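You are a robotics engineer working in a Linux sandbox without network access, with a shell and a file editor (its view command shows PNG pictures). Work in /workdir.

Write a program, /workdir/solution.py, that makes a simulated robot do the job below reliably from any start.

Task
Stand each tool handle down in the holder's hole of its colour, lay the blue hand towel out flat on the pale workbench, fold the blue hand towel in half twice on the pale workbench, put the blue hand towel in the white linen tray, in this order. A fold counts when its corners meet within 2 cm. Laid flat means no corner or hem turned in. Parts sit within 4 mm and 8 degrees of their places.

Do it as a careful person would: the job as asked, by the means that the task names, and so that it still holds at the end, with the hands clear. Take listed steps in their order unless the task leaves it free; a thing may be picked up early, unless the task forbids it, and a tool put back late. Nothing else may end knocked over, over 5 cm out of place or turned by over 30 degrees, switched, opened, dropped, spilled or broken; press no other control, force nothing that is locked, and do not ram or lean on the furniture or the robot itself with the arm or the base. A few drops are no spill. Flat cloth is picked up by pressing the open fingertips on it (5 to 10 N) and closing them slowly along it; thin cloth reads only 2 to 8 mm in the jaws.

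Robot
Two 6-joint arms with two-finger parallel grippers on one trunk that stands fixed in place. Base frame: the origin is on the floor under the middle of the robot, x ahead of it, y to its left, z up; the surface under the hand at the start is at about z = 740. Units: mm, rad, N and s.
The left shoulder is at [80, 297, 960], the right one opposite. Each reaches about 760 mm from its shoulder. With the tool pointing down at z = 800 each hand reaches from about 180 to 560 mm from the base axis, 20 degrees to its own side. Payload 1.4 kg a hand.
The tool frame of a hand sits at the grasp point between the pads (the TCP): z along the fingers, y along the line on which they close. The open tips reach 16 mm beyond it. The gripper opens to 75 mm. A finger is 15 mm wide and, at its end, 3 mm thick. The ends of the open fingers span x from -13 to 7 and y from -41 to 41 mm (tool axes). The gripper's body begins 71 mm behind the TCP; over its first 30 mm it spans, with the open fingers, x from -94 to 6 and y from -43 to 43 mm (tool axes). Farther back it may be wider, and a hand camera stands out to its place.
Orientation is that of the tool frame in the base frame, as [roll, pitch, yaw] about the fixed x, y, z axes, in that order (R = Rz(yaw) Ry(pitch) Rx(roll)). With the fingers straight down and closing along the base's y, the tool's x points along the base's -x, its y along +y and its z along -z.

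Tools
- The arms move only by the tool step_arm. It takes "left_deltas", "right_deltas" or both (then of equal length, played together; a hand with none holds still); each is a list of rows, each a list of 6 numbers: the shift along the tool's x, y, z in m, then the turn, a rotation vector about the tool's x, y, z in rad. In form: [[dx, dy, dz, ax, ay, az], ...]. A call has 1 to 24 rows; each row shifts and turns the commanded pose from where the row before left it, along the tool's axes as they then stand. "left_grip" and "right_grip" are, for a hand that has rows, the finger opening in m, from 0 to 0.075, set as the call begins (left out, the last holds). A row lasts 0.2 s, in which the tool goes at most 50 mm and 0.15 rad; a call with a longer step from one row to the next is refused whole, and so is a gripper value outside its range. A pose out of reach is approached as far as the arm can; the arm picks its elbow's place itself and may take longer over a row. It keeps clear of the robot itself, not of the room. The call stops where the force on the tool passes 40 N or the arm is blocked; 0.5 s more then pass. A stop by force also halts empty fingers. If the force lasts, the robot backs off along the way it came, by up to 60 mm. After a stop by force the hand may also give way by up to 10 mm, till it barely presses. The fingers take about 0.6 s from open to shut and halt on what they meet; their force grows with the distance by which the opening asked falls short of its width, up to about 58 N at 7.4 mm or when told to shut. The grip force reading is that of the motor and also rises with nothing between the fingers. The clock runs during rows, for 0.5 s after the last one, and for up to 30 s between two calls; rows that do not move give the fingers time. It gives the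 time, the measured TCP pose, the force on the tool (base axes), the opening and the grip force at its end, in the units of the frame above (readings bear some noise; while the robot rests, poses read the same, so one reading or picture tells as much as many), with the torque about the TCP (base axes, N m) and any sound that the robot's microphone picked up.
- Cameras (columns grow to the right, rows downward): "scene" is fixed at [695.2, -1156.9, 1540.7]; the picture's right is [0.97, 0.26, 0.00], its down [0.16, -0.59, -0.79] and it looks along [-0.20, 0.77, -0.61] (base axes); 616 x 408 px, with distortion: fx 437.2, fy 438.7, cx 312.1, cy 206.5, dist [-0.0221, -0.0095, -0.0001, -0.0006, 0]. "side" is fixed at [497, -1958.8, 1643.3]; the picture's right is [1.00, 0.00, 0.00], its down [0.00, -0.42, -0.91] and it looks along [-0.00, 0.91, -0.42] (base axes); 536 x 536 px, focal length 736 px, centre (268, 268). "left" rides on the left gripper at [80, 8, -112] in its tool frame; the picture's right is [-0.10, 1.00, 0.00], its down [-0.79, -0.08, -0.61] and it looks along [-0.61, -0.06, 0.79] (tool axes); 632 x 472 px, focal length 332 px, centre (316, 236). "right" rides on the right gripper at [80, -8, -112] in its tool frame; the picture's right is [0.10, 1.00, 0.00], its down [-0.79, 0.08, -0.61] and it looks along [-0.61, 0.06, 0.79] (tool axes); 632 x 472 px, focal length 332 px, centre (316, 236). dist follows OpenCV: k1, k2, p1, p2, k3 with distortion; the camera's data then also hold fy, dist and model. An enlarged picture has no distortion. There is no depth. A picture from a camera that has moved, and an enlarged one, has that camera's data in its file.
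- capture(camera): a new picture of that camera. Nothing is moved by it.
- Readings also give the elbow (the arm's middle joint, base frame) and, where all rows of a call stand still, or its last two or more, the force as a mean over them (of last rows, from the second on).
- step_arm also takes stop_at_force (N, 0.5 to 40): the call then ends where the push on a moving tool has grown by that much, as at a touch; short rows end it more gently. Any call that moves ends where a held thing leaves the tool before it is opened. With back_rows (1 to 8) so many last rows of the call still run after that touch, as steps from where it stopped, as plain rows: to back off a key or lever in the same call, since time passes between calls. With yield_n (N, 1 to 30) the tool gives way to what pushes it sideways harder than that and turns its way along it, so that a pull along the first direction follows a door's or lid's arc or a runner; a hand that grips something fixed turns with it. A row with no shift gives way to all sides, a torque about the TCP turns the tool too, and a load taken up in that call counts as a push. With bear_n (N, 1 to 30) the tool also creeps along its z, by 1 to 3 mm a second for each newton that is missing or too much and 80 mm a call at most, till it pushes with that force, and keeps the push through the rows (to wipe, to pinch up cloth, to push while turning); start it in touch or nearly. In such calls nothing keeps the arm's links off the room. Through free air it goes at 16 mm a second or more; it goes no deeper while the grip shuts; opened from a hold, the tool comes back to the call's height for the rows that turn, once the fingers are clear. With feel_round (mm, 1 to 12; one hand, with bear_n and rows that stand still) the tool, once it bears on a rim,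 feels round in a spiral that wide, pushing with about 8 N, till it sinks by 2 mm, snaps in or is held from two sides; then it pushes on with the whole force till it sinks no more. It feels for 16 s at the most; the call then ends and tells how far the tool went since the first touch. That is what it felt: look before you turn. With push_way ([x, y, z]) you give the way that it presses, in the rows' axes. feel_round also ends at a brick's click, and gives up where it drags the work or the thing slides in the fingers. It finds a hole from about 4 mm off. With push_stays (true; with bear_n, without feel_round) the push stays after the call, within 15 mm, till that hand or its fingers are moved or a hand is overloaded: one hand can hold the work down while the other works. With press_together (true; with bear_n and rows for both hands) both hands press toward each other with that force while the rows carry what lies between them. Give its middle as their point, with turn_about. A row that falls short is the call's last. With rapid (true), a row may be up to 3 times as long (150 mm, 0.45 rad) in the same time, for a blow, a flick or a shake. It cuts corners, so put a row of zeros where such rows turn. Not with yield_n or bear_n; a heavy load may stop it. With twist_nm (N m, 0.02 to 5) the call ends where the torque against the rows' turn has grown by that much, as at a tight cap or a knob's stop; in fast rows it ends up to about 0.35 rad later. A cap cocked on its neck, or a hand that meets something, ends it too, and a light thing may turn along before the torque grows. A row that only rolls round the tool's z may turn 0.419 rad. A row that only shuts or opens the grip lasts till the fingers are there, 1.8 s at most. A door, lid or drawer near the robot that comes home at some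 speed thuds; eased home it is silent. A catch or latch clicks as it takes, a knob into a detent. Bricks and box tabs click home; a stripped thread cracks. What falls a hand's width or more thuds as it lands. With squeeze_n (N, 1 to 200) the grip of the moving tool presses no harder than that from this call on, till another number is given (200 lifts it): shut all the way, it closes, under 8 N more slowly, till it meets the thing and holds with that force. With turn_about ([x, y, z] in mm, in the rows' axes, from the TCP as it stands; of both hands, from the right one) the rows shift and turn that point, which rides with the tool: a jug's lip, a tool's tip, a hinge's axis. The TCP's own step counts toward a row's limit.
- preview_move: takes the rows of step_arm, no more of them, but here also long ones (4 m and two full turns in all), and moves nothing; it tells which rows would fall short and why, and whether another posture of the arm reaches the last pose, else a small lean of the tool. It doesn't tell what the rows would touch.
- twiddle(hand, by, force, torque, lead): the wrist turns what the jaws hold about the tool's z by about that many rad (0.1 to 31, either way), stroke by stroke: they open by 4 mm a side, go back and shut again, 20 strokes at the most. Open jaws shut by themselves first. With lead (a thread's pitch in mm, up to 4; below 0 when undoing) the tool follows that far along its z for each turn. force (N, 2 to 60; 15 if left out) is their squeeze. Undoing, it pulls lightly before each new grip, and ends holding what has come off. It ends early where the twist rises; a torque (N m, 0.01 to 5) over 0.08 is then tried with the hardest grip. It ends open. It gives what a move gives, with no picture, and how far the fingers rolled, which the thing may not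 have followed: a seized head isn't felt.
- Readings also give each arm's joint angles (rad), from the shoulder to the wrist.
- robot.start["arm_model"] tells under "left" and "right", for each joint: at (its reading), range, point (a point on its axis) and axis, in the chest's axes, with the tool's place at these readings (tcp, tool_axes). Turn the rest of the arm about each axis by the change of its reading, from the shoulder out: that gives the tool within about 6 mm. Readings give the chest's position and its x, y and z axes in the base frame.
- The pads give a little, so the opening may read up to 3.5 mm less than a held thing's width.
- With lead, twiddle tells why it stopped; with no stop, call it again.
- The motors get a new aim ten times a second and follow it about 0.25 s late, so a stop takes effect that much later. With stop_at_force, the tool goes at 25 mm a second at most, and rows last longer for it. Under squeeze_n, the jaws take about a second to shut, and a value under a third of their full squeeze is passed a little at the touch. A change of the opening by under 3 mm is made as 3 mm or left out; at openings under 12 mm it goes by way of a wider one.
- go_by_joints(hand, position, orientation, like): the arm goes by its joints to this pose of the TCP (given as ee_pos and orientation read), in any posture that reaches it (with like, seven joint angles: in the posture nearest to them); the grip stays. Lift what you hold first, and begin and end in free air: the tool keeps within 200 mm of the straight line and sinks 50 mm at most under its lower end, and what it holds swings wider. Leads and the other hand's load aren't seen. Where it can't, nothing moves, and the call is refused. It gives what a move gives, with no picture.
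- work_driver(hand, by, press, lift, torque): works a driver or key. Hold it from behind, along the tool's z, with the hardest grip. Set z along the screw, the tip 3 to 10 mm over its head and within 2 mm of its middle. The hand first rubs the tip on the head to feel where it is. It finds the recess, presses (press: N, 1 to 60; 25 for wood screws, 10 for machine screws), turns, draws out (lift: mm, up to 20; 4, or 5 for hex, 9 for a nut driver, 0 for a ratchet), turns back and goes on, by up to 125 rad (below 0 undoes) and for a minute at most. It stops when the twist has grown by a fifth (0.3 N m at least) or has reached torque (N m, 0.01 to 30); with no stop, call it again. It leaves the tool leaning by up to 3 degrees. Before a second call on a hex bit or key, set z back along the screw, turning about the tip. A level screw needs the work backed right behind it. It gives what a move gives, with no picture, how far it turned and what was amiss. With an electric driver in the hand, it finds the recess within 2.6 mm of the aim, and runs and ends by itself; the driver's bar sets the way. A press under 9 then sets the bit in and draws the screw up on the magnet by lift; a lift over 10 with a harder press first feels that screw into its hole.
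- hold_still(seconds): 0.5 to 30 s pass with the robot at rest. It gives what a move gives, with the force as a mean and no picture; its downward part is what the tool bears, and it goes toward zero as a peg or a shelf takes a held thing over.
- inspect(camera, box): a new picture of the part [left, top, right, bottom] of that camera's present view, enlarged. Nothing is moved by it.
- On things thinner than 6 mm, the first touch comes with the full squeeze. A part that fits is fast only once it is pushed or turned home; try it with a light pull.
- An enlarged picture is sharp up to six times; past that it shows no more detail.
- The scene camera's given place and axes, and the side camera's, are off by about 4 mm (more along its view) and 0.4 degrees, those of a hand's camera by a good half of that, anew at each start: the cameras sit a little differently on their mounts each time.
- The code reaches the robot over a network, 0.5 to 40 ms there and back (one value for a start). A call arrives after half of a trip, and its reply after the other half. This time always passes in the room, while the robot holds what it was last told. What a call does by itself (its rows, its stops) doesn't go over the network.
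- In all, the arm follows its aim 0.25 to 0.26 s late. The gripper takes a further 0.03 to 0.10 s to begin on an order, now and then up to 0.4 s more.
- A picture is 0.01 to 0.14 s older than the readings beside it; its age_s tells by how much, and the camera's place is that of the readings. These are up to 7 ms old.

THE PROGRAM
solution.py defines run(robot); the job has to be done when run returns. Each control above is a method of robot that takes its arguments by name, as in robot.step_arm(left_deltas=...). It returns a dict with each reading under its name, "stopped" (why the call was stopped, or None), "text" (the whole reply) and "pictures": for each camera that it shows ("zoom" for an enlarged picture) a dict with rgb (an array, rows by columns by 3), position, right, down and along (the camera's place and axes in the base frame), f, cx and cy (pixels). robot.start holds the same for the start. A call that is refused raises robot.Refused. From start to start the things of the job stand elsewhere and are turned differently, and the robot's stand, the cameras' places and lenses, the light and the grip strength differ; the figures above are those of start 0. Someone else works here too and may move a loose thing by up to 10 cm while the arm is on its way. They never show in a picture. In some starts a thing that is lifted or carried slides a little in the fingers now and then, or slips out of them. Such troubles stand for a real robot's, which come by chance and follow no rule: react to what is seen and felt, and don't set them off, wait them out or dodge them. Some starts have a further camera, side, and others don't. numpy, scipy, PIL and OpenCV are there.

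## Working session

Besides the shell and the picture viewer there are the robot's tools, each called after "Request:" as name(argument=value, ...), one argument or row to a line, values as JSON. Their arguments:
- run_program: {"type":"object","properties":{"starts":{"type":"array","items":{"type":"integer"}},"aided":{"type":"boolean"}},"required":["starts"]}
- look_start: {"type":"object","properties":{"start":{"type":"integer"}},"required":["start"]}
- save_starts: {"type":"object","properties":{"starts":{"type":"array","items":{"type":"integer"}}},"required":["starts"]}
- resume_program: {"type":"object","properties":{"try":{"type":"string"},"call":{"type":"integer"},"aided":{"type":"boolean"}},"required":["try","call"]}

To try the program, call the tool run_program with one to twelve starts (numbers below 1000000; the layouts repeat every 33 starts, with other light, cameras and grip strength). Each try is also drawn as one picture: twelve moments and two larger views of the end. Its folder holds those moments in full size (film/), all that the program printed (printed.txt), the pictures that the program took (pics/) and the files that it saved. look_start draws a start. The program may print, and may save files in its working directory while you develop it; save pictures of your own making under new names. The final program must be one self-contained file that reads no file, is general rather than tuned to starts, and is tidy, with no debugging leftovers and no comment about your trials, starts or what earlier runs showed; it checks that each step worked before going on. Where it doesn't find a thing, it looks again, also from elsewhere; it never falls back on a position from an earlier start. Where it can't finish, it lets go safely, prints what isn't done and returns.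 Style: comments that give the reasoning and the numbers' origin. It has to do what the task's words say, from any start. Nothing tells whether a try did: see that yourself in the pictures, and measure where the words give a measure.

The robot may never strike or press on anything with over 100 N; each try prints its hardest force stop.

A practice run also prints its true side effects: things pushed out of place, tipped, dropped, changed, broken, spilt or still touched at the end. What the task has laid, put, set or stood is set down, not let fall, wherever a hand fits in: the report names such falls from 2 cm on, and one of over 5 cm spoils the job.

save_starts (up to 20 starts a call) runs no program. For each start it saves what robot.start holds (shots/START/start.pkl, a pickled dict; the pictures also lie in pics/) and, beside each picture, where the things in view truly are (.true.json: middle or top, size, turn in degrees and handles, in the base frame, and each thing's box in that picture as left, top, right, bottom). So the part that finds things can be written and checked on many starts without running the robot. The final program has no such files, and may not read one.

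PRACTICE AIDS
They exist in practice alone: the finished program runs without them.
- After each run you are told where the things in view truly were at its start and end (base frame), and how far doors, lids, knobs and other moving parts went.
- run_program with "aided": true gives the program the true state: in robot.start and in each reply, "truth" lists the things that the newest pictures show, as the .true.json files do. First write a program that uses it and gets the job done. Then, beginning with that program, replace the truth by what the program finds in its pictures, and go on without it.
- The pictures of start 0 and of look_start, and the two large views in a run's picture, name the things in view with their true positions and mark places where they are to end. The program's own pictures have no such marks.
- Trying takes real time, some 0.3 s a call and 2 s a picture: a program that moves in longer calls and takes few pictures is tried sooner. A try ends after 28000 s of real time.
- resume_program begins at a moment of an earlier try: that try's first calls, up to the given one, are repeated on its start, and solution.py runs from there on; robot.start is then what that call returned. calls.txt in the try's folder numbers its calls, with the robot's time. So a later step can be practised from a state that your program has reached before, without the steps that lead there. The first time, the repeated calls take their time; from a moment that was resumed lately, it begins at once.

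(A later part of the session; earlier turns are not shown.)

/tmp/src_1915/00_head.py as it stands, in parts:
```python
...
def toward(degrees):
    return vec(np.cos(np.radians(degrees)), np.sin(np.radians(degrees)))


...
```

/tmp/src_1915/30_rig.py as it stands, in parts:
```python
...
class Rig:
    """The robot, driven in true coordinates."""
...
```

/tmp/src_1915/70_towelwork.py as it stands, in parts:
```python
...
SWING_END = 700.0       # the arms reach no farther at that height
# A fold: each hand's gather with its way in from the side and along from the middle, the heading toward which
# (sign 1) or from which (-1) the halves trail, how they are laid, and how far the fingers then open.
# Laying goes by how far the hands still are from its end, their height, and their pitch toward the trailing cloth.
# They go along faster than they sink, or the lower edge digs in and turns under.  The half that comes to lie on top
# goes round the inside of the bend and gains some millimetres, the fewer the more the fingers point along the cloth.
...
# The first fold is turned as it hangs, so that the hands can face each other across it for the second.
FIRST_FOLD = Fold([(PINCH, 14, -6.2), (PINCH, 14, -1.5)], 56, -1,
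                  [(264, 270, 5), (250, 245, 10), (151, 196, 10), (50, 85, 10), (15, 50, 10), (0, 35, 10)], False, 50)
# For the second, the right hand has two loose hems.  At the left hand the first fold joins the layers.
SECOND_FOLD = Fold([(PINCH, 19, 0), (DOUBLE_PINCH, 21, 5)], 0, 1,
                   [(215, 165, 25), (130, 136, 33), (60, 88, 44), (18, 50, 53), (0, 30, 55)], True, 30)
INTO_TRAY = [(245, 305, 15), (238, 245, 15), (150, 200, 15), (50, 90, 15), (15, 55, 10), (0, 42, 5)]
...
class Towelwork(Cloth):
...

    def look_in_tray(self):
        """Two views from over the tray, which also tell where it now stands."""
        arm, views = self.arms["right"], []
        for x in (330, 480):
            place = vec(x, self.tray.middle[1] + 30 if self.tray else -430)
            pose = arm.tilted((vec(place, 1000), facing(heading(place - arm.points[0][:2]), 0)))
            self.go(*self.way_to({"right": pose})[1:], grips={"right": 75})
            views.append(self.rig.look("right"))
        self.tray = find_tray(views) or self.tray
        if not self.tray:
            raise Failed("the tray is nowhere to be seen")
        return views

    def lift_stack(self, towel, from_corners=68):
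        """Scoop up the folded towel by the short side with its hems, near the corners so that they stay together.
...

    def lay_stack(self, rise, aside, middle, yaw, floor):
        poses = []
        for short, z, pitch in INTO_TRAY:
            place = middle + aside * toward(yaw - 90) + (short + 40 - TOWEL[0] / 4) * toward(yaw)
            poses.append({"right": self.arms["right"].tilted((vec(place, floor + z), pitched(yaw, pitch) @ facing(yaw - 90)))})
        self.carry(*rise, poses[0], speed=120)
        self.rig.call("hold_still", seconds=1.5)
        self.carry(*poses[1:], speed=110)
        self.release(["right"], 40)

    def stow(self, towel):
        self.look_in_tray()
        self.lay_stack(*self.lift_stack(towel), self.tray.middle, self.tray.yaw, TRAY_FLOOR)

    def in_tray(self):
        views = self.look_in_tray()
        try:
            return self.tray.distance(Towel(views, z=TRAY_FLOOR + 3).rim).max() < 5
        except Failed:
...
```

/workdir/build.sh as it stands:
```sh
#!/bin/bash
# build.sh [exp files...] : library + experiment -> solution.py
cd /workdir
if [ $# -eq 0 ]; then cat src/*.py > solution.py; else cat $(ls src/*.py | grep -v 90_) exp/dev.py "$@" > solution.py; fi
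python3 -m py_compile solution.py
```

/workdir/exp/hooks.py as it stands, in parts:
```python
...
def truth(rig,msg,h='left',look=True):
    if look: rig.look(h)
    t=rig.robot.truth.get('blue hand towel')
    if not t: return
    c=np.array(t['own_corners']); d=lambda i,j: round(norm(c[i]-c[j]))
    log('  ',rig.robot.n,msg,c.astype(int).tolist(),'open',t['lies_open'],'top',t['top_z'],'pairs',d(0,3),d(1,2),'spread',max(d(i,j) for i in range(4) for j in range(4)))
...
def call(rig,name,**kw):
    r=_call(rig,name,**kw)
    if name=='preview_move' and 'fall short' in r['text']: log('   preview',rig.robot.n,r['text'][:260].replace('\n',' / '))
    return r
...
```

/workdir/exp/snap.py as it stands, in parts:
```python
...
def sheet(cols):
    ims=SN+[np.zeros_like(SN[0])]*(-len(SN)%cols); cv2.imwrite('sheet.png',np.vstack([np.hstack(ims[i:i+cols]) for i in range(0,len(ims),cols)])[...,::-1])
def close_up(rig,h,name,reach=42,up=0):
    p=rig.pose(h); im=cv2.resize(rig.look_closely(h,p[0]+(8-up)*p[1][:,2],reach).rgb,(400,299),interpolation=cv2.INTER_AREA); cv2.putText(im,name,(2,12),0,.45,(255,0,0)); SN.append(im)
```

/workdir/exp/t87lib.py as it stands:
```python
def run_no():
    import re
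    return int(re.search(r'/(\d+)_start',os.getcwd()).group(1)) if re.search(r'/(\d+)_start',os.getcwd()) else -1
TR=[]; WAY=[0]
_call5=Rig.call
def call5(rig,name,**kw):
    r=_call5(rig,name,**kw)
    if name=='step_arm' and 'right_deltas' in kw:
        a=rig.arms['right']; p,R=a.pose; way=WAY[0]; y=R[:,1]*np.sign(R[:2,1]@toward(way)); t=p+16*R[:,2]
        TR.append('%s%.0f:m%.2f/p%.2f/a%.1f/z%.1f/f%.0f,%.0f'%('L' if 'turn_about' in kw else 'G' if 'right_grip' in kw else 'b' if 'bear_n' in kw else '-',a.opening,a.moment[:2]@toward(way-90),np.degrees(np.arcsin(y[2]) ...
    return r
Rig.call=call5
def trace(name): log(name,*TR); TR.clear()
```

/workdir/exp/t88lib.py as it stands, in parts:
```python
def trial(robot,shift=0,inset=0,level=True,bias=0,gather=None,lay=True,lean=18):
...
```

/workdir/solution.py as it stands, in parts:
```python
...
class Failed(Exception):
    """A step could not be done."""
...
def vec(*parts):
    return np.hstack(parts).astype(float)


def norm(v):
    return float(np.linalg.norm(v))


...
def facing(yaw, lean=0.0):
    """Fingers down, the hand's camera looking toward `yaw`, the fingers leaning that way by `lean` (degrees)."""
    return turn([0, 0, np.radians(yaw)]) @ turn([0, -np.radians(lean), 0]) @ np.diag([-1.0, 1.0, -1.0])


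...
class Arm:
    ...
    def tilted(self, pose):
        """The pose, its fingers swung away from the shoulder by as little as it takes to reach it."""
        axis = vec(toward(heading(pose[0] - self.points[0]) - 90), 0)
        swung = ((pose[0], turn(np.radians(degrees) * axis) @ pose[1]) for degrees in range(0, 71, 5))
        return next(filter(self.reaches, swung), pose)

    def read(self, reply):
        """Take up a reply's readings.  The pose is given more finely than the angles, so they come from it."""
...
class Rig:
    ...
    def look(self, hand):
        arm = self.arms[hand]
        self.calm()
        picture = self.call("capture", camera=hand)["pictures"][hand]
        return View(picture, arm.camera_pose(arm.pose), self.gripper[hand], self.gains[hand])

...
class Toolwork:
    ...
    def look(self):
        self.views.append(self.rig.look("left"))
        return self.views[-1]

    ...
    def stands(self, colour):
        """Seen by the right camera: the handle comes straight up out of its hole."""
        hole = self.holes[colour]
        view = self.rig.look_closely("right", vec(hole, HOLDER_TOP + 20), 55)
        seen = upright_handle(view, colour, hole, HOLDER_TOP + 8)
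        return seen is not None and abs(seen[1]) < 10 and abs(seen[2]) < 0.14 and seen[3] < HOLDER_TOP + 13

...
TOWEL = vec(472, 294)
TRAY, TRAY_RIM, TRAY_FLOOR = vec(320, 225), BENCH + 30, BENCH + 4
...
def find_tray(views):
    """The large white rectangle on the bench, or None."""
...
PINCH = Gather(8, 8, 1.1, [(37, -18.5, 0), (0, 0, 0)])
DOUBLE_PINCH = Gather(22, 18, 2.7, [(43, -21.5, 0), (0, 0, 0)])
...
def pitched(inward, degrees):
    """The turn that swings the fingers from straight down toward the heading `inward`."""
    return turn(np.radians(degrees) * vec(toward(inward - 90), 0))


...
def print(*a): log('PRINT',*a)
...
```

```bash
cd /workdir; cat runs/136*/log.txt; cat runs/136*/printed.txt
```

```text
trial shift 0 inset 0 level True bias 0 before along [-156. -161.  136.  139.] across [-15.  -9. -10. -14.]
   ! 200 ['stopped in row 1 (right hand): the held thing left the tool; the commanded pose is now the measured one']
    fingers 35.1@23 30.7@24 24.1@24 17.4@3 11.6@23 3.5@24
   G43:m-0.06/p0.23/a-0.6/z42.3/f-0,3 -43:m-0.01/p0.25/a-0.4/z14.4/f-0,2 -43:m0.03/p-0.20/a-1.6/z13.5/f2,-2 -43:m0.11/p-0.05/a-1.1/z15.5/f-1,-1 -43:m-0.06/p0.19/a1.1/z7.9/f-1,6 b43:m0.26/p-0.26/a-0.1/z5.9/f-4,18 L43:m0.18/p-0.15/a-0.2/z5.8/f-3,23 L43:m0.10/p-0.10/a-0.1/z5.7/f-2,22 b43:m0.08/p-0.10/a0.5/z5.8/f-2,24 G35:m-0.16/p0.51/a2.8/z5.8/f-2,23 b35:m-0.30/p0.75/a3.4/z6.1/f-0,23 G31:m-0.19/p0.70/a2.5/z5.9/f-1,24 b31:m-0.33/p1.03/a2.8/z6.3/f-2,24 G24:m-0.18/p0.76/a1.8/z6.3/f-2,24 b24:m-0.24/p1.13/a2.9/z6.4/f-2,24 G17:m-0.04/p0.79/a1.0/z8.4/f0,3 b17:m-0.04/p0.79/a3.9/z6.5/f-3,14 b17:m-0.17/p1.26/a4.3/z6.9/f-2,21 G12:m-0.07/p1.39/a4.4/z6.6/f-3,23 b12:m-0.18/p1.88/a5.5/z7.0/f-3,22 G4:m-0.10/p2.18/a5.7/z6.9/f-3,24 -4:m0.00/p0.10/a-0.5/z9.9/f-0,-1
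  opening 3.5 moved along [ 21.  22. -10. -29.] across [-14. -16. -11. -16.]
   hang x [-8 -7 -6 -1] z [17 15 20 40]
    214 laid [-13  -2   0] [-5 -5  1] [-22  -9   3] pitch [54, 50] elbow [2.41, 2.76] F [3, 2]
   217 end [[514, -148, 741], [509, -153, 742], [492, -157, 745], [501, -150, 741]] open 0.28 top 766.0 pairs 13 18 spread 24
```

```bash
cd /workdir && cat >> exp/t88lib.py <<'E'
C0=[]
_call6=Rig.call
def call6(rig,name,**kw):
    r=_call6(rig,name,**kw)
    if name=='step_arm' and 'right_grip' in kw and WATCH[0]:
        if 'bear_n' in kw: close_up(rig,'right','o%.0f'%rig.arms['right'].opening)
        else: rig.call('capture',camera='right')
        c=np.array(rig.robot.truth['blue hand towel']['own_corners'])[[3,0,1,2]]
        if not C0: C0.append(c)
        TR.append('%s\n    '%((c-C0[0])[:,:2]@toward(WAY[0])).round().astype(int))
    return r
Rig.call=call6
WATCH=[1]
E
cat exp/snap.py
cat > exp/t88.py <<'E'
def main(robot):
    V={137:dict(level=False,bias=-1.2),138:dict(level=True,shift=-6),139:dict(level=True,inset=8)}
    trial(robot,lay=False,**V[run_no()]); sheet(3)
E
./build.sh exp/snap.py exp/hooks.py exp/t87lib.py exp/t88lib.py exp/t88.py
```

```text
def hem(w,h,p,inward):
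    T=Towel([w.rig.look(h)],Grid(p-80,p+80,0.5)); s=np.arange(-70,70,.5)
    pts=p+s[:,None]*toward(inward); return pts[np.argmax(T.covers(pts))]
def snap(rig,h,name):
    im=rig.look(h).rgb[110:260,190:440].copy(); cv2.putText(im,name,(2,12),0,.42,(255,0,0)); SN.append(im)
SN=[]
def sheet(cols):
    ims=SN+[np.zeros_like(SN[0])]*(-len(SN)%cols); cv2.imwrite('sheet.png',np.vstack([np.hstack(ims[i:i+cols]) for i in range(0,len(ims),cols)])[...,::-1])
def close_up(rig,h,name,reach=42,up=0):
    p=rig.pose(h); im=cv2.resize(rig.look_closely(h,p[0]+(8-up)*p[1][:,2],reach).rgb,(400,299),interpolation=cv2.INTER_AREA); cv2.putText(im,name,(2,12),0,.45,(255,0,0)); SN.append(im)
```

Request:
resume_program(
  try="132_start633",
  call=184,
  aided=true,
)

```text
start 633: the program ran to its end; ended at 259 s after 30 calls; force stops 0; side effects: kit towel is still touched; picture: runs/137_start633/film.png
truly, at the start (base frame, mm): clay tool holder middle [512.0, 290.0, 771.0], turned -90.0 degrees; red round brush middle [252.0, 295.0, 767.0], turned 135.0 degrees; blue flat brush middle [297.0, 296.0, 767.0], turned 135.0 degrees; green loop tool middle [342.0, 293.0, 767.0], turned 134.0 degrees; yellow ball tool middle [387.0, 295.0, 767.0], turned 139.0 degrees; black paddle tool middle [432.0, 294.0, 767.0], turned 137.0 degrees; blue hand towel middle [371.0, -108.0, 757.0], its own corners [[438.0, -85.0, 741.0], [466.0, -171.0, 789.0], [339.0, -222.0, 741.0], [176.0, -31.0, 734.0]], 35% lying open; pale workbench top [532.0, -100.0, 740.0], turned -90.0 degrees; kit tray top [437.0, -537.0, 744.0], turned -97.0 degrees; tool rest middle [342.0, 324.0, 757.0], turned -90.0 degrees; tool board middle [387.0, 290.0, 744.0], turned -90.0 degrees
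truly, at the end (base frame, mm): clay tool holder middle [512.0, 290.0, 771.0], turned -90.0 degrees; red round brush middle [252.0, 295.0, 767.0], turned 135.0 degrees; blue flat brush middle [297.0, 296.0, 767.0], turned 135.0 degrees; green loop tool middle [342.0, 293.0, 767.0], turned 134.0 degrees; blue hand towel middle [417.0, -64.0, 743.0], its own corners [[248.0, -96.0, 741.0], [475.0, -226.0, 741.0], [476.0, -231.0, 741.0], [256.0, -108.0, 741.0]], 45% lying open; pale workbench top [532.0, -100.0, 740.0], turned -90.0 degrees; kit tray top [437.0, -537.0, 744.0], turned -97.0 degrees; tool board middle [387.0, 290.0, 744.0], turned -90.0 degrees; tool rest middle [342.0, 324.0, 757.0], turned -90.0 degrees; white linen tray middle [437.0, -537.0, 755.0], turned -97.0 degrees; folded teal t-shirt middle [644.0, -401.0, 540.0], turned -89.0 degrees; folded teal t-shirt middle [641.0, -397.0, 519.0], turned -91.0 degrees
```

Request:
resume_program(
  try="132_start633",
  call=184,
  aided=true,
)

```text
start 633: the program ran to its end; ended at 264 s after 30 calls; force stops 0; side effects: kit towel is still touched; picture: runs/138_start633/film.png
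truly, at the start (base frame, mm): clay tool holder middle [512.0, 290.0, 771.0], turned -90.0 degrees; red round brush middle [252.0, 295.0, 767.0], turned 135.0 degrees; blue flat brush middle [297.0, 296.0, 767.0], turned 135.0 degrees; green loop tool middle [342.0, 293.0, 767.0], turned 134.0 degrees; yellow ball tool middle [387.0, 295.0, 767.0], turned 139.0 degrees; black paddle tool middle [432.0, 294.0, 767.0], turned 137.0 degrees; blue hand towel middle [371.0, -108.0, 757.0], its own corners [[438.0, -85.0, 741.0], [466.0, -171.0, 789.0], [339.0, -222.0, 741.0], [176.0, -31.0, 734.0]], 35% lying open; pale workbench top [532.0, -100.0, 740.0], turned -90.0 degrees; kit tray top [437.0, -537.0, 744.0], turned -97.0 degrees; tool rest middle [342.0, 324.0, 757.0], turned -90.0 degrees; tool board middle [387.0, 290.0, 744.0], turned -90.0 degrees
truly, at the end (base frame, mm): clay tool holder middle [512.0, 290.0, 771.0], turned -90.0 degrees; red round brush middle [252.0, 295.0, 767.0], turned 135.0 degrees; blue flat brush middle [297.0, 296.0, 767.0], turned 135.0 degrees; green loop tool middle [342.0, 293.0, 767.0], turned 134.0 degrees; blue hand towel middle [413.0, -63.0, 743.0], its own corners [[242.0, -87.0, 741.0], [465.0, -225.0, 741.0], [466.0, -230.0, 741.0], [246.0, -97.0, 741.0]], 45% lying open; pale workbench top [532.0, -100.0, 740.0], turned -90.0 degrees; kit tray top [437.0, -537.0, 744.0], turned -97.0 degrees; tool board middle [387.0, 290.0, 744.0], turned -90.0 degrees; tool rest middle [342.0, 324.0, 757.0], turned -90.0 degrees; white linen tray middle [437.0, -537.0, 755.0], turned -97.0 degrees; folded teal t-shirt middle [644.0, -401.0, 540.0], turned -89.0 degrees; folded teal t-shirt middle [641.0, -397.0, 519.0], turned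 -91.0 degrees
```

Request:
resume_program(
  try="132_start633",
  call=184,
  aided=true,
)

```text
start 633: the program ran to its end; ended at 303 s after 83 calls; force stops 0; side effects: kit towel is still touched; picture: runs/139_start633/film.png
truly, at the start (base frame, mm): clay tool holder middle [512.0, 290.0, 771.0], turned -90.0 degrees; red round brush middle [252.0, 295.0, 767.0], turned 135.0 degrees; blue flat brush middle [297.0, 296.0, 767.0], turned 135.0 degrees; green loop tool middle [342.0, 293.0, 767.0], turned 134.0 degrees; yellow ball tool middle [387.0, 295.0, 767.0], turned 139.0 degrees; black paddle tool middle [432.0, 294.0, 767.0], turned 137.0 degrees; blue hand towel middle [371.0, -108.0, 757.0], its own corners [[438.0, -85.0, 741.0], [466.0, -171.0, 789.0], [339.0, -222.0, 741.0], [176.0, -31.0, 734.0]], 35% lying open; pale workbench top [532.0, -100.0, 740.0], turned -90.0 degrees; kit tray top [437.0, -537.0, 744.0], turned -97.0 degrees; tool rest middle [342.0, 324.0, 757.0], turned -90.0 degrees; tool board middle [387.0, 290.0, 744.0], turned -90.0 degrees
truly, at the end (base frame, mm): clay tool holder middle [512.0, 290.0, 771.0], turned -90.0 degrees; red round brush middle [252.0, 295.0, 767.0], turned 135.0 degrees; blue flat brush middle [297.0, 296.0, 767.0], turned 135.0 degrees; green loop tool middle [342.0, 293.0, 767.0], turned 134.0 degrees; blue hand towel middle [415.0, -73.0, 744.0], its own corners [[253.0, -115.0, 741.0], [478.0, -227.0, 741.0], [462.0, -230.0, 742.0], [259.0, -125.0, 741.0]], 44% lying open; pale workbench top [532.0, -100.0, 740.0], turned -90.0 degrees; kit tray top [437.0, -537.0, 744.0], turned -97.0 degrees; tool board middle [387.0, 290.0, 744.0], turned -90.0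 degrees; tool rest middle [342.0, 324.0, 757.0], turned -90.0 degrees; white linen tray middle [437.0, -537.0, 755.0], turned -97.0 degrees; folded teal t-shirt middle [644.0, -401.0, 540.0], turned -89.0 degrees; folded teal t-shirt middle [641.0, -397.0, 519.0], turned -91.0 degrees
```

```bash
cd /workdir; cat runs/13[789]*/log.txt; cat runs/13[789]*/printed.txt
```

```text
trial shift 0 inset 0 level False bias -1.2 before along [-156. -161.  136.  139.] across [-15.  -9. -10. -14.]
   ! 204 ['stopped in row 2 (right hand): the held thing left the tool; the commanded pose is now the measured one']
    fingers 35.7@23 30.7@22 23.2@23 17.4@23 12.5@22 3.2@23
   G43:m-0.03/p0.22/a-0.7/z42.7/f1,1 [0 0 0 0]
     -43:m-0.00/p0.14/a-0.8/z14.3/f-1,2 -43:m0.05/p0.05/a-1.2/z14.1/f3,-3 -43:m0.05/p0.37/a0.6/z16.7/f-0,-2 -43:m0.03/p-0.10/a-0.7/z15.7/f1,-0 -43:m0.07/p-0.38/a-0.3/z7.9/f-0,7 b43:m0.34/p-0.76/a-1.6/z6.1/f-4,18 L43:m0.47/p-1.18/a-0.5/z5.8/f-5,23 b43:m0.45/p-1.18/a-0.4/z5.9/f-4,23 G36:m0.31/p-0.51/a3.0/z5.4/f-4,23 [8 7 0 0]
     b36:m0.24/p-0.51/a1.6/z5.7/f-3,24 G31:m0.13/p-0.30/a2.8/z5.4/f-3,22 [13 12 -1 -1]
     b31:m0.07/p-0.30/a2.6/z5.4/f-3,25 G23:m-0.02/p-0.14/a3.5/z5.3/f-2,23 [19 21 -5 -4]
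     b23:m-0.00/p0.25/a4.1/z5.7/f-0,25 G17:m-0.04/p0.29/a5.4/z7.9/f-1,23 [22 23 -8 -8]
     b17:m0.05/p0.08/a6.2/z5.7/f-3,15 b17:m-0.10/p0.41/a6.3/z5.9/f2,21 G12:m-0.13/p0.71/a6.7/z5.7/f-1,22 [34 30 -8 -8]
     b12:m-0.07/p1.38/a6.6/z6.3/f0,23 G3:m-0.06/p1.12/a5.4/z6.4/f-1,23 [40 31 -8 -8]
     -3:m0.08/p0.60/a2.1/z10.3/f2,-2
  opening 3.2 moved along [36. 27. -8. -8.] across [-14. -13.  -2.  -1.]
trial shift -6 inset 0 level True bias 0 before along [-150. -155.  142.  145.] across [-15.  -9. -10. -14.]
   ! 207 ['stopped in row 1 (right hand): the held thing left the tool; the commanded pose is now the measured one']
    fingers 35.4@22 29.6@23 24.1@24 19.7@24 13.3@2 4.6@24
   G43:m-0.04/p0.28/a-0.1/z42.7/f1,2 [0 0 0 0]
     -43:m-0.00/p0.26/a-0.8/z14.2/f-1,2 -43:m0.07/p0.06/a-1.1/z13.7/f1,-2 -43:m0.05/p0.25/a1.0/z17.1/f-2,-2 -43:m0.06/p-0.16/a-0.1/z17.0/f0,-1 -43:m0.00/p-0.32/a0.2/z15.2/f-1,0 -43:m0.01/p-0.00/a0.1/z7.6/f-0,7 b43:m-0.08/p0.14/a-0.7/z5.9/f-3,19 b43:m0.03/p-0.09/a-0.6/z5.8/f-3,22 G35:m-0.09/p0.27/a1.4/z5.6/f-2,22 [ 6  8 -1 -1]
     b35:m-0.15/p0.27/a1.3/z5.6/f-2,24 G30:m-0.20/p0.49/a1.4/z5.5/f-0,23 [12 14 -5 -4]
     b30:m-0.27/p0.75/a1.5/z5.6/f-0,25 G24:m-0.15/p0.52/a0.9/z5.7/f-1,24 [14 16 -9 -9]
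     b24:m-0.16/p0.67/a1.8/z6.0/f-2,24 G20:m-0.11/p0.84/a1.5/z6.1/f-2,24 [ 16  18 -12 -12]
     b19:m-0.16/p1.11/a1.6/z6.3/f-2,23 G13:m-0.04/p1.42/a5.2/z8.6/f-0,2 [ 25  20 -11 -11]
     b13:m-0.07/p1.29/a6.0/z6.3/f-3,14 b13:m-0.21/p1.77/a6.4/z6.8/f-1,21 G5:m-0.10/p1.74/a6.2/z6.4/f-3,24 [ 32  26 -13 -13]
     -4:m-0.01/p0.19/a-0.1/z9.8/f0,-2
  opening 4.1 moved along [ 22.  18. -17. -17.] across [-10.  -9.  -6.  -6.]
trial shift 0 inset 8 level True bias 0 before along [-156. -161.  136.  139.] across [-23. -17. -18. -22.]
   ! 203 ['stopped in row 2 (right hand): the held thing left the tool; the commanded pose is now the measured one']
    fingers 35.4@23 29.9@24 24.4@23 17.4@23 11.9@22 2.3@24
   ! 257 ['stopped in row 2 (right hand): the held thing left the tool; the commanded pose is now the measured one']
    fingers 35.4@23 29.9@23 24.1@23 17.4@24 11.9@22 3.8@24
   G43:m-0.02/p0.26/a-0.7/z41.4/f0,1 [0 0 0 0]
     -43:m-0.00/p0.13/a-0.4/z14.7/f-1,2 -43:m0.09/p0.15/a-0.1/z7.5/f0,5 b43:m0.36/p-0.36/a-1.3/z5.9/f-4,18 L43:m0.22/p-0.14/a-1.4/z6.0/f-3,21 L43:m0.19/p-0.09/a-1.5/z5.8/f-4,22 L43:m0.07/p0.13/a-1.5/z5.8/f-2,23 b43:m0.02/p0.13/a-1.4/z5.7/f-3,24 G35:m-0.16/p0.49/a1.0/z5.8/f-3,23 [ 7  8 -1 -1]
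     b35:m-0.19/p0.49/a1.8/z5.7/f-2,24 G30:m-0.24/p0.65/a1.3/z5.4/f-2,24 [12 13 -2 -4]
     b30:m-0.28/p0.98/a2.4/z5.9/f-1,24 G24:m-0.19/p0.87/a1.2/z5.9/f-3,23 [14 15 -4 -8]
     b24:m-0.22/p1.14/a1.8/z6.2/f-1,25 G17:m-0.02/p0.72/a0.7/z8.2/f-2,23 [ 18  19  -8 -11]
     b17:m-0.08/p0.69/a2.7/z6.2/f-3,14 b17:m-0.17/p0.91/a3.3/z6.4/f-1,20 G12:m-0.10/p1.04/a3.9/z6.2/f-3,22 [ 26  27  -8 -14]
     b12:m-0.15/p1.64/a4.4/z6.5/f-1,22 G2:m-0.07/p1.74/a5.1/z6.5/f-3,24 [ 36  31  -9 -23]
     -2:m0.02/p0.36/a-1.5/z8.4/f0,-0 -2:m0.05/p0.09/a-1.7/z12.5/f-1,-2 -2:m0.04/p0.02/a-1.8/z14.8/f-1,-2 -2:m0.06/p-0.28/a-2.2/z15.3/f-1,-1 -2:m0.04/p-0.04/a-2.0/z15.9/f1,-2 -2:m-0.01/p-0.04/a-1.5/z16.1/f-1,0 -2:m0.09/p-0.49/a-3.6/z7.6/f-1,6 b2:m0.05/p-0.93/a-5.1/z5.7/f-3,19 b2:m0.07/p-1.28/a-4.2/z5.5/f-3,23 G13:m0.13/p-1.79/a-5.6/z5.1/f-3,24 [ 14  11 -14 -34]
     b13:m0.18/p-1.91/a-5.1/z4.9/f-5,24 G18:m0.22/p-2.51/a-6.2/z5.2/f-5,23 [ 14  11 -14 -34]
     b18:m0.25/p-2.80/a-5.9/z5.1/f-6,24 G25:m0.31/p-3.45/a-8.0/z5.1/f-6,24 [ 14  11 -14 -34]
     b25:m0.32/p-4.06/a-6.9/z5.3/f-8,24 G30:m0.32/p-4.33/a-8.2/z5.5/f-6,24 [ 14  11 -13 -32]
     b30:m0.36/p-4.77/a-7.5/z5.6/f-8,25 G36:m0.43/p-5.36/a-9.1/z6.4/f-8,24 [ 14  10 -12 -31]
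     b36:m0.41/p-6.14/a-8.7/z6.5/f-9,26 G42:m0.41/p-6.18/a-9.0/z6.9/f-7,23 [ 14  10  -9 -28]
     -43:m-0.22/p2.09/a9.6/z7.8/f1,3 G43:m-0.03/p1.77/a3.1/z33.1/f1,-2 [ 23  21   9 -10]
     -43:m0.05/p0.95/a4.0/z14.7/f-2,1 -43:m0.05/p0.05/a2.0/z16.0/f-0,-2 -43:m0.03/p0.03/a0.4/z14.2/f3,-0 -43:m0.05/p-0.26/a0.5/z15.2/f-1,-2 -43:m-0.01/p0.20/a2.0/z7.6/f-1,5 b43:m0.06/p0.08/a0.2/z5.6/f-3,18 b43:m0.04/p0.08/a0.2/z5.6/f-4,21 G35:m-0.09/p0.23/a1.2/z5.5/f-3,23 [ 28  25   8 -10]
     b35:m-0.13/p0.23/a1.2/z5.5/f-2,23 G30:m-0.15/p0.49/a1.2/z5.4/f-2,23 [ 32  29   8 -10]
     b30:m-0.21/p0.49/a1.3/z5.4/f1,23 G24:m-0.08/p0.37/a1.2/z5.5/f-2,23 [ 36  33   5 -11]
     b24:m-0.15/p0.64/a2.0/z5.5/f-1,23 G17:m-0.01/p0.49/a2.5/z7.9/f-2,24 [ 40  37   3 -13]
     b17:m-0.05/p0.22/a3.5/z5.5/f-3,14 b17:m-0.15/p0.59/a3.6/z5.6/f0,20 G12:m-0.14/p0.85/a4.5/z5.6/f-2,22 [ 50  47   2 -14]
     b12:m-0.12/p1.40/a5.0/z6.0/f-1,23 G4:m0.02/p1.58/a5.1/z5.6/f-3,24 [ 58  49  -1 -17]
     -4:m-0.00/p0.53/a1.0/z8.0/f1,-2
  opening 3.5 moved along [ 48.  42.  -5. -20.] across [-27. -27.  -1.  -8.]
```

```bash
cd /workdir && grep -h "^SECOND_FOLD" runs/129_start600/solution.py runs/128_start504/solution.py runs/127_start496/solution.py; python3 - <<'E'
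p='src/70_towelwork.py'; s=open(p).read()
def rep(a,b):
    global s
    assert s.count(a)==1,a
    s=s.replace(a,b)
rep('''# A fold: each hand's gather with its way in from the side and along from the middle, the heading toward which
# (sign 1) or from which (-1) the halves trail, how they are laid, and how far the fingers then open.
''','''# A fold: each hand's gather with its way in from the side and along from the middle, the heading toward which
# (sign 1) or from which (-1) the halves trail, how they are laid and whether briskly, and how far the fingers then open.
# The hands aim a little short of the middle, as pressing and closing make an arm creep outward by 2 to 3 mm.
''')
rep('[(PINCH, 14, -6.2), (PINCH, 14, -1.5)]','[(PINCH, 14, -3), (PINCH, 14, -3)]')
rep('(DOUBLE_PINCH, 21, 5)]','(DOUBLE_PINCH, 21, -2)]')
rep('''    def look_in_tray(self):
        """Two views from over the tray, which also tell where it now stands."""''','''    def look_in_tray(self):
        """Two views from over the tray."""''')
rep('''            views.append(self.rig.look("right"))
        self.tray = find_tray(views) or self.tray
        if not self.tray:
            raise Failed("the tray is nowhere to be seen")
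        return views
''','''            views.append(self.rig.look("right"))
        return views
''')
rep('''    def lay_stack(self, rise, aside, middle, yaw, floor):
        poses = []
        for short, z, pitch in INTO_TRAY:
            place = middle + aside * toward(yaw - 90) + (short + 40 - TOWEL[0] / 4) * toward(yaw)
            poses.append({"right": self.arms["right"].tilted((vec(place, floor + z), pitched(yaw, pitch) @ facing(yaw - 90)))})
''','''    def lay_stack(self, rise, aside):
        """Lay the hanging towel along the tray.  It comes to lie about 40 mm nearer than the hand's path suggests."""
        poses, yaw = [], self.tray.yaw
        for short, z, pitch in INTO_TRAY:
            place = self.tray.middle + aside * toward(yaw - 90) + (short + 40 - TOWEL[0] / 4) * toward(yaw)
            poses.append({"right": self.arms["right"].tilted((vec(place, TRAY_FLOOR + z), pitched(yaw, pitch) @ facing(yaw - 90)))})
''')
rep('''        self.look_in_tray()
        self.lay_stack(*self.lift_stack(towel), self.tray.middle, self.tray.yaw, TRAY_FLOOR)

    def in_tray(self):
        views = self.look_in_tray()
        try:
''','''        self.tray = find_tray(self.look_in_tray()) or self.tray
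        if not self.tray:
            raise Failed("the tray is nowhere to be seen")
        self.lay_stack(*self.lift_stack(towel))

    def in_tray(self):
        """The towel may hide the tray's shape, and then something else may be taken for it; but the tray can have
        been moved by 10 cm at most."""
        views = self.look_in_tray()
        tray = find_tray(views)
        if tray and norm(tray.middle - self.tray.middle) < 130:
            self.tray = tray
        try:
''')
open(p,'w').write(s)
E
./build.sh && python3 -m pyflakes solution.py 2>/dev/null; python3 -c "import solution; print('ok')"; grep -n "^def \|^class \|^[A-Z_]* = " solution.py | awk '{print $2}' | sed 's/(.*//' | sort | uniq -d
```

```text
SECOND_FOLD = Fold([(PINCH, 19, 0), (DOUBLE_PINCH, 21, 0)], 0, 1,
SECOND_FOLD = Fold([(PINCH, 19, 0), (DOUBLE_PINCH, 21, 0)], 0, 1,
SECOND_FOLD = Fold([(PINCH, 19, 0), (DOUBLE_PINCH, 21, 0)], 0, 1,
ok
=
```

Request:
run_program(
  starts=[701,705,710,719,723],
)

```text
start 701: the program ran to its end; ended at 482 s after 394 calls; force stops 0; side effects: none; picture: runs/140_start701/film.png
truly, at the start (base frame, mm): clay tool holder middle [512.0, 240.0, 771.0], turned -90.0 degrees; red round brush middle [252.0, 245.0, 767.0], turned 135.0 degrees; blue flat brush middle [297.0, 246.0, 767.0], turned 135.0 degrees; green loop tool middle [342.0, 243.0, 767.0], turned 134.0 degrees; yellow ball tool middle [387.0, 245.0, 767.0], turned 139.0 degrees; black paddle tool middle [432.0, 244.0, 767.0], turned 137.0 degrees; blue hand towel middle [371.0, -158.0, 757.0], its own corners [[438.0, -135.0, 741.0], [466.0, -221.0, 789.0], [339.0, -273.0, 741.0], [176.0, -81.0, 734.0]], 35% lying open; pale workbench top [532.0, -150.0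, 740.0], turned -90.0 degrees; kit tray top [407.0, -575.0, 744.0], turned -104.0 degrees; tool rest middle [342.0, 274.0, 757.0], turned -90.0 degrees; tool board middle [387.0, 240.0, 744.0], turned -90.0 degrees
truly, at the end (base frame, mm): clay tool holder middle [512.0, 240.0, 771.0], turned -90.0 degrees; red round brush middle [512.0, 276.0, 833.0], turned -1.0 degrees; blue flat brush middle [512.0, 168.0, 832.0], turned 0.0 degrees; green loop tool middle [513.0, 312.0, 835.0], turned 0.0 degrees; yellow ball tool middle [512.0, 204.0, 833.0], turned 0.0 degrees; black paddle tool middle [512.0, 239.0, 834.0], turned -1.0 degrees; blue hand towel middle [454.0, -83.0, 744.0], its own corners [[526.0, -196.0, 743.0], [529.0, -194.0, 743.0], [522.0, -196.0, 746.0], [518.0, -200.0, 741.0]], 26% lying open; pale workbench top [532.0, -150.0, 740.0], turned -90.0 degrees; kit tray top [407.0, -575.0, 744.0], turned -104.0 degrees; tool rest middle [343.0, 274.0, 757.0], turned -90.0 degrees; tool board middle [387.0, 240.0, 744.0], turned -90.0 degrees; white linen tray middle [407.0, -575.0, 755.0], turned -104.0 degrees; teal t-shirt middle [718.0, -564.0, 772.0], its own corners (two of the hem, then the upper outer ends) [[659.0, -544.0, 741.0], [727.0, -578.0, 741.0], [760.0, -668.0, 747.0], [676.0, -626.0, 753.0]], the middle of its top edge [763.0, -676.0, 744.0], 19% lying open
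the towel: the tray is nowhere to be seen
the towel: the tray is nowhere to be seen
the towel: the tray is nowhere to be seen
not done: put the towel in the tray

start 705: the program ran to its end; ended at 490 s after 414 calls; force stops 0; side effects: none; picture: runs/140_start705/film.png
truly, at the start (base frame, mm): clay tool holder middle [512.0, 290.0, 771.0], turned -90.0 degrees; red round brush middle [252.0, 295.0, 767.0], turned 135.0 degrees; blue flat brush middle [297.0, 296.0, 767.0], turned 135.0 degrees; green loop tool middle [342.0, 293.0, 767.0], turned 134.0 degrees; yellow ball tool middle [387.0, 295.0, 767.0], turned 139.0 degrees; black paddle tool middle [432.0, 294.0, 767.0], turned 137.0 degrees; blue hand towel middle [371.0, -108.0, 757.0], its own corners [[438.0, -85.0, 741.0], [466.0, -171.0, 789.0], [339.0, -223.0, 741.0], [176.0, -31.0, 734.0]], 35% lying open; pale workbench top [532.0, -100.0, 740.0], turned -90.0 degrees; kit tray top [385.0, -413.0, 744.0], turned -101.0 degrees; tool rest middle [342.0, 324.0, 757.0], turned -90.0 degrees; tool board middle [387.0, 290.0, 744.0], turned -90.0 degrees
truly, at the end (base frame, mm): clay tool holder middle [512.0, 290.0, 771.0], turned -90.0 degrees; red round brush middle [512.0, 326.0, 833.0], turned -1.0 degrees; blue flat brush middle [512.0, 218.0, 832.0], turned -30.0 degrees; green loop tool middle [512.0, 362.0, 835.0], turned -1.0 degrees; yellow ball tool middle [513.0, 254.0, 833.0], turned -4.0 degrees; black paddle tool middle [513.0, 290.0, 834.0], turned -1.0 degrees; blue hand towel middle [396.0, -398.0, 755.0], its own corners [[301.0, -412.0, 745.0], [277.0, -456.0, 745.0], [267.0, -452.0, 745.0], [354.0, -403.0, 745.0]], 23% lying open; pale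 workbench top [532.0, -100.0, 740.0], turned -90.0 degrees; kit tray top [385.0, -413.0, 744.0], turned -101.0 degrees; tool rest middle [338.0, 324.0, 757.0], turned -90.0 degrees; tool board middle [387.0, 290.0, 744.0], turned -90.0 degrees; white linen tray middle [385.0, -413.0, 755.0], turned -101.0 degrees; teal t-shirt middle [736.0, -522.0, 770.0], its own corners (two of the hem, then the upper outer ends) [[753.0, -600.0, 741.0], [776.0, -515.0, 747.0], [819.0, -496.0, 741.0], [679.0, -610.0, 741.0]], the middle of its top edge [713.0, -430.0, 742.0], 17% lying open
all done

start 710: the program ran to its end; ended at 613 s after 481 calls; force stops 0; side effects: none; picture: runs/140_start710/film.png
truly, at the start (base frame, mm): clay tool holder middle [512.0, 290.0, 771.0], turned -90.0 degrees; red round brush middle [252.0, 295.0, 767.0], turned 135.0 degrees; blue flat brush middle [297.0, 296.0, 767.0], turned 135.0 degrees; green loop tool middle [342.0, 293.0, 767.0], turned 134.0 degrees; yellow ball tool middle [387.0, 295.0, 767.0], turned 139.0 degrees; black paddle tool middle [432.0, 294.0, 767.0], turned 137.0 degrees; blue hand towel middle [371.0, -108.0, 757.0], its own corners [[438.0, -85.0, 741.0], [466.0, -171.0, 789.0], [339.0, -223.0, 741.0], [176.0, -31.0, 734.0]], 35% lying open; pale workbench top [532.0, -100.0, 740.0], turned -90.0 degrees; kit tray top [396.0, -436.0, 744.0], turned -109.0 degrees; tool rest middle [342.0, 324.0, 757.0], turned -90.0 degrees; tool board middle [387.0, 290.0, 744.0], turned -90.0 degrees
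truly, at the end (base frame, mm): clay tool holder middle [512.0, 290.0, 771.0], turned -90.0 degrees; red round brush middle [512.0, 326.0, 833.0], turned 0.0 degrees; blue flat brush middle [512.0, 218.0, 832.0], turned 1.0 degrees; green loop tool middle [512.0, 362.0, 835.0], turned 1.0 degrees; yellow ball tool middle [512.0, 254.0, 833.0], turned 0.0 degrees; black paddle tool middle [512.0, 290.0, 834.0], turned -1.0 degrees; blue hand towel middle [423.0, -508.0, 762.0], its own corners [[306.0, -416.0, 745.0], [393.0, -570.0, 743.0], [613.0, -546.0, 792.0], [545.0, -583.0, 769.0]], 35% lying open; pale workbench top [532.0, -100.0, 740.0], turned -90.0 degrees; kit tray top [396.0, -436.0, 744.0], turned -109.0 degrees; tool board middle [387.0, 290.0, 744.0], turned -90.0 degrees; tool rest middle [339.0, 324.0, 757.0], turned -90.0 degrees; white linen tray middle [396.0, -436.0, 755.0], turned -109.0 degrees
the towel: the towel has slipped out of the fingers
the towel: no short hem lies free
the towel: no short hem lies free
the towel: no short hem lies free
not done: lay the towel out flat; fold the towel once; fold the towel twice; put the towel in the tray

start 719: the program ran to its end; ended at 507 s after 394 calls; force stops 0; side effects: none; picture: runs/140_start719/film.png
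truly, at the start (base frame, mm): clay tool holder middle [562.0, 240.0, 771.0], turned -90.0 degrees; red round brush middle [302.0, 245.0, 767.0], turned 135.0 degrees; blue flat brush middle [347.0, 246.0, 767.0], turned 135.0 degrees; green loop tool middle [392.0, 243.0, 767.0], turned 134.0 degrees; yellow ball tool middle [437.0, 245.0, 767.0], turned 139.0 degrees; black paddle tool middle [482.0, 244.0, 767.0], turned 137.0 degrees; blue hand towel middle [421.0, -159.0, 757.0], its own corners [[488.0, -135.0, 741.0], [516.0, -221.0, 789.0], [389.0, -273.0, 741.0], [226.0, -81.0, 734.0]], 35% lying open; pale workbench top [582.0, -150.0, 740.0], turned -90.0 degrees; kit tray top [413.0, -515.0, 744.0], turned -92.0 degrees; tool rest middle [392.0, 274.0, 757.0], turned -90.0 degrees; tool board middle [437.0, 240.0, 744.0], turned -90.0 degrees
truly, at the end (base frame, mm): clay tool holder middle [562.0, 240.0, 771.0], turned -90.0 degrees; red round brush middle [562.0, 275.0, 833.0], turned 0.0 degrees; blue flat brush middle [562.0, 168.0, 832.0], turned 2.0 degrees; green loop tool middle [562.0, 312.0, 835.0], turned -1.0 degrees; yellow ball tool middle [562.0, 204.0, 833.0], turned 1.0 degrees; black paddle tool middle [562.0, 240.0, 834.0], turned 0.0 degrees; blue hand towel middle [403.0, -503.0, 751.0], its own corners [[300.0, -571.0, 745.0], [299.0, -572.0, 746.0], [295.0, -571.0, 745.0], [309.0, -553.0, 745.0]], 24% lying open; pale workbench top [582.0, -150.0, 740.0], turned -90.0 degrees; kit tray top [413.0, -515.0, 744.0], turned -92.0 degrees; tool rest middle [393.0, 274.0, 757.0], turned -90.0 degrees; tool board middle [437.0, 240.0, 744.0], turned -90.0 degrees; white linen tray middle [413.0, -515.0, 755.0], turned -92.0 degrees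; teal t-shirt middle [778.0, -567.0, 770.0], its own corners (two of the hem, then the upper outer ends) [[778.0, -488.0, 741.0], [738.0, -566.0, 747.0], [691.0, -575.0, 741.0], [853.0, -494.0, 741.0]], the middle of its top edge [780.0, -662.0, 742.0], 17% lying open
all done

start 723: the program ran to its end; ended at 480 s after 382 calls; force stops 0; side effects: none; picture: runs/140_start723/film.png
truly, at the start (base frame, mm): clay tool holder middle [512.0, 290.0, 771.0], turned -90.0 degrees; red round brush middle [252.0, 295.0, 767.0], turned 135.0 degrees; blue flat brush middle [297.0, 296.0, 767.0], turned 135.0 degrees; green loop tool middle [342.0, 293.0, 767.0], turned 134.0 degrees; yellow ball tool middle [387.0, 295.0, 767.0], turned 139.0 degrees; black paddle tool middle [432.0, 294.0, 767.0], turned 137.0 degrees; blue hand towel middle [371.0, -108.0, 757.0], its own corners [[438.0, -85.0, 741.0], [466.0, -171.0, 789.0], [339.0, -223.0, 741.0], [176.0, -31.0, 734.0]], 35% lying open; pale workbench top [532.0, -100.0, 740.0], turned -90.0 degrees; kit tray top [442.0, -454.0, 744.0], turned -99.0 degrees; tool rest middle [342.0, 324.0, 757.0], turned -90.0 degrees; tool board middle [387.0, 290.0, 744.0], turned -90.0 degrees
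truly, at the end (base frame, mm): clay tool holder middle [512.0, 290.0, 771.0], turned -90.0 degrees; red round brush middle [512.0, 326.0, 833.0], turned 0.0 degrees; blue flat brush middle [512.0, 218.0, 832.0], turned -3.0 degrees; green loop tool middle [512.0, 362.0, 835.0], turned 0.0 degrees; yellow ball tool middle [512.0, 254.0, 833.0], turned -5.0 degrees; black paddle tool middle [512.0, 290.0, 834.0], turned 0.0 degrees; blue hand towel middle [419.0, -440.0, 753.0], its own corners [[345.0, -509.0, 745.0], [331.0, -512.0, 747.0], [330.0, -495.0, 745.0], [336.0, -495.0, 745.0]], 24% lying open; pale workbench top [532.0, -100.0, 740.0], turned -90.0 degrees; kit tray top [442.0, -454.0, 744.0], turned -99.0 degrees; tool rest middle [339.0, 324.0, 757.0], turned -90.0 degrees; tool board middle [387.0, 290.0, 744.0], turned -90.0 degrees; white linen tray middle [442.0, -454.0, 755.0], turned -99.0 degrees; teal t-shirt middle [743.0, -530.0, 772.0], its own corners (two of the hem, then the upper outer ends) [[795.0, -564.0, 741.0], [738.0, -514.0, 741.0], [729.0, -419.0, 747.0], [800.0, -481.0, 753.0]], the middle of its top edge [728.0, -410.0, 744.0], 18% lying open
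all done
```

```bash
cd /workdir; for d in runs/140*; do echo $d; cat $d/printed.txt; tail -1 $d/calls.txt; done
```

```text
runs/140_start701
the towel: the tray is nowhere to be seen
the towel: the tray is nowhere to be seen
the towel: the tray is nowhere to be seen
not done: put the towel in the tray
394 481.7 s step_arm
runs/140_start705
all done
414 490.4 s capture
runs/140_start710
the towel: the towel has slipped out of the fingers
the towel: no short hem lies free
the towel: no short hem lies free
the towel: no short hem lies free
not done: lay the towel out flat; fold the towel once; fold the towel twice; put the towel in the tray
481 612.8 s step_arm
runs/140_start719
all done
394 507.3 s capture
runs/140_start723
all done
382 480.1 s capture
```

```bash
cd /workdir && cp solution.py /tmp/solution_140.py; for s in 701 705 710; do ls runs/140_start$s/pics | grep png | tail -42 | tr '\n' ' '; echo; done; cat src/20_view.py | sed -n 1,92p; tail -60 runs/140_start705/calls.txt | tr '\n' ';'
python3 - <<'E'
import cv2,glob,numpy as np
def sheet(s,n,name,cols=6):
    fs=sorted(glob.glob(f'runs/140_start{s}/pics/*.png'))[-n:]
    ims=[]
    for f in fs:
        im=cv2.resize(cv2.imread(f),(316,236)); cv2.putText(im,f.split('/')[-1],(2,12),0,.45,(0,0,255)); ims.append(im)
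    ims+=[np.zeros_like(ims[0])]*(-len(ims)%cols)
    cv2.imwrite(name,np.vstack([np.hstack(ims[i:i+cols]) for i in range(0,len(ims),cols)]))
sheet(701,8,'/tmp/s701.png',4); sheet(705,12,'/tmp/s705.png',4)
E
```

```text
274_left.png 275_right.png 277_left.png 278_right.png 280_left.png 281_right.png 286_left.png 287_right.png 316_left.png 317_right.png 319_left.png 320_right.png 322_left.png 323_right.png 328_left.png 329_right.png 330_left.png 349_right.png 384_left.png 385_right.png 387_left.png 388_right.png 390_left.png 391_right.png 393_right.png 396_right.png 402_left.png 403_right.png 405_left.png 406_right.png 408_left.png 409_right.png 411_right.png 414_right.png 419_left.png 420_right.png 423_left.png 424_right.png 426_left.png 427_right.png 429_right.png 432_right.png 
218_right.png 220_left.png 221_right.png 225_left.png 226_right.png 262_left.png 263_right.png 265_left.png 266_right.png 268_left.png 269_right.png 272_left.png 273_right.png 285_left.png 286_right.png 288_left.png 289_right.png 291_left.png 292_right.png 297_left.png 298_right.png 326_left.png 327_right.png 329_left.png 330_right.png 332_left.png 333_right.png 338_left.png 339_right.png 340_left.png 362_right.png 394_left.png 395_right.png 398_left.png 399_right.png 401_left.png 402_right.png 404_right.png 407_right.png 410_right.png 450_right.png 453_right.png 
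262_right.png 267_left.png 268_right.png 298_left.png 299_right.png 302_left.png 303_right.png 305_left.png 306_right.png 310_left.png 311_right.png 312_left.png 335_right.png 364_left.png 365_right.png 368_left.png 369_right.png 371_left.png 372_right.png 374_right.png 377_right.png 381_right.png 481_right.png 485_right.png 489_left.png 490_right.png 492_left.png 493_right.png 495_left.png 496_right.png 502_left.png 503_right.png 505_left.png 506_right.png 508_left.png 509_right.png 516_left.png 517_right.png 519_left.png 520_right.png 522_left.png 523_right.png 

# ---------------------------------------------------------------- pictures

def camera_axes(picture):
    return np.array([picture["right"], picture["down"], picture["along"]]).T


class View:
    """A picture without distortion, and the true pose of its camera."""

    def __init__(self, picture, pose, hidden=None, gains=1.0):
        self.rgb = np.clip(picture["rgb"][..., :3] * gains, 0, 255).astype(np.uint8)
        self.f = picture["f"]
        self.centre = vec(picture["cx"], picture["cy"]) - 0.5      # pixel centres lie at whole numbers here
        self.position, self.axes = pose
        self.hidden = np.zeros(self.rgb.shape[:2], bool) if hidden is None else hidden

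    def project(self, points):
        local = (np.asarray(points, float) - self.position) @ self.axes
        return self.f * local[..., :2] / np.maximum(local[..., 2:], 1e-3) + self.centre

    def rays(self, pixels):
        flat = (np.asarray(pixels, float) - self.centre) / self.f
        return np.concatenate([flat, np.ones(flat.shape[:-1] + (1,))], -1) @ self.axes.T

    def at_height(self, pixels, z):
        rays = self.rays(pixels)
        return self.position + rays * (z - self.position[2]) / np.minimum(rays[..., 2:], -1e-3)

    def plan(self, grid, z=BENCH, image=None):
        """The picture as if it lay in the level plane z, on the grid; and which cells it shows."""
        to_camera = self.axes.T @ np.column_stack([[0, grid.step, 0], [grid.step, 0, 0], vec(grid.low, z) - self.position])
        mapping = np.array([[self.f, 0, self.centre[0]], [0, self.f, self.centre[1]], [0, 0, 1]]) @ to_camera
        size = grid.shape[::-1]
        plan = cv2.warpPerspective(self.rgb if image is None else image, mapping, size,
                                   flags=cv2.INTER_LINEAR | cv2.WARP_INVERSE_MAP, borderMode=cv2.BORDER_REPLICATE)
        shown = np.pad(~self.hidden[2:-2, 2:-2], 2).astype(np.uint8)
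        seen = cv2.warpPerspective(shown, mapping, size, flags=cv2.INTER_NEAREST | cv2.WARP_INVERSE_MAP) > 0
        depth = to_camera[2, 0] * np.arange(size[0]) + to_camera[2, 1] * np.arange(size[1])[:, None] + to_camera[2, 2]
        return plan, seen & (depth > 1)

    def plan_mask(self, grid, z, mask):
        plan, seen = self.plan(grid, z, mask.astype(np.uint8) * 255)
        return (plan > 127) & seen


class Grid:
    """Cells on a level plane; rows run along x, columns along y."""

    def __init__(self, low, high, step):
        self.low, self.step = vec(low)[:2], step
        self.shape = tuple(int(n) for n in np.ceil((vec(high)[:2] - self.low) / step))

    def place(self, pixels):
        """From (column, row) to (x, y)."""
        return self.low + self.step * np.asarray(pixels, float)[..., ::-1]

    def pixel(self, places):
        return ((np.asarray(places, float)[..., :2] - self.low) / self.step)[..., ::-1]

    def sample(self, image, places):
        cells = np.clip(np.rint(self.pixel(places)[..., ::-1]).astype(int), 0, np.array(self.shape) - 1)
        return image[cells[..., 0], cells[..., 1]]

    def places(self):
        return self.low + self.step * np.moveaxis(np.indices(self.shape), 0, -1)


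def disc(radius):
    return cv2.getStructuringElement(cv2.MORPH_ELLIPSE, (2 * int(radius) + 1,) * 2)


def grown(mask, radius):
    return cv2.dilate(mask.astype(np.uint8), disc(radius)) > 0


def shrunk(mask, radius):
    return cv2.erode(mask.astype(np.uint8), disc(radius)) > 0


def patches(mask, least=1):
    """The connected parts of a mask with at least so many cells, largest first."""
    count, labels, stats, _ = cv2.connectedComponentsWithStats(mask.astype(np.uint8))
    order = sorted(range(1, count), key=lambda k: -stats[k, cv2.CC_STAT_AREA])
    return [labels == k for k in order if stats[k, cv2.CC_STAT_AREA] >= least]


def outline(mask):
    """The longest outer contour, as (column, row)."""
    contours = cv2.findContours(mask.astype(np.uint8), cv2.RETR_EXTERNAL, cv2.CHAIN_APPROX_NONE)[0]
    return max(contours, key=len)[:, 0].astype(float)

355 417.1 s step_arm;356 418.4 s step_arm;357 421.2 s step_arm;358 421.2 s capture;359 421.3 s capture;360 424.3 s step_arm;361 424.3 s capture;362 424.3 s capture;363 426.1 s step_arm;364 426.1 s capture;365 426.1 s capture;366 429.0 s step_arm;367 429.0 s capture;368 430.6 s step_arm;369 433.6 s hold_still;370 433.6 s capture;371 433.9 s preview_move;372 437.0 s step_arm;373 437.0 s capture;374 437.8 s step_arm;375 438.7 s step_arm;376 439.4 s step_arm;377 440.2 s step_arm;378 440.9 s step_arm;379 441.6 s step_arm;380 442.3 s step_arm;381 444.5 s step_arm;382 445.2 s step_arm;383 446.1 s step_arm;384 446.8 s step_arm;385 447.9 s step_arm;386 448.6 s step_arm;387 449.8 s step_arm;388 450.5 s step_arm;389 451.6 s step_arm;390 452.3 s step_arm;391 453.4 s step_arm;392 454.2 s step_arm;393 455.3 s step_arm;394 456.0 s step_arm;395 456.9 s step_arm;396 457.6 s step_arm;397 458.6 s step_arm;398 460.4 s step_arm;399 461.1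 s step_arm;400 462.2 s step_arm;401 462.9 s step_arm;402 464.0 s step_arm;403 464.9 s step_arm;404 470.3 s step_arm;405 472.6 s step_arm;406 474.6 s hold_still;407 478.9 s step_arm;408 480.6 s step_arm;409 482.1 s step_arm;410 485.7 s step_arm;411 485.7 s capture;412 487.4 s step_arm;413 490.4 s hold_still;414 490.4 s capture;
```

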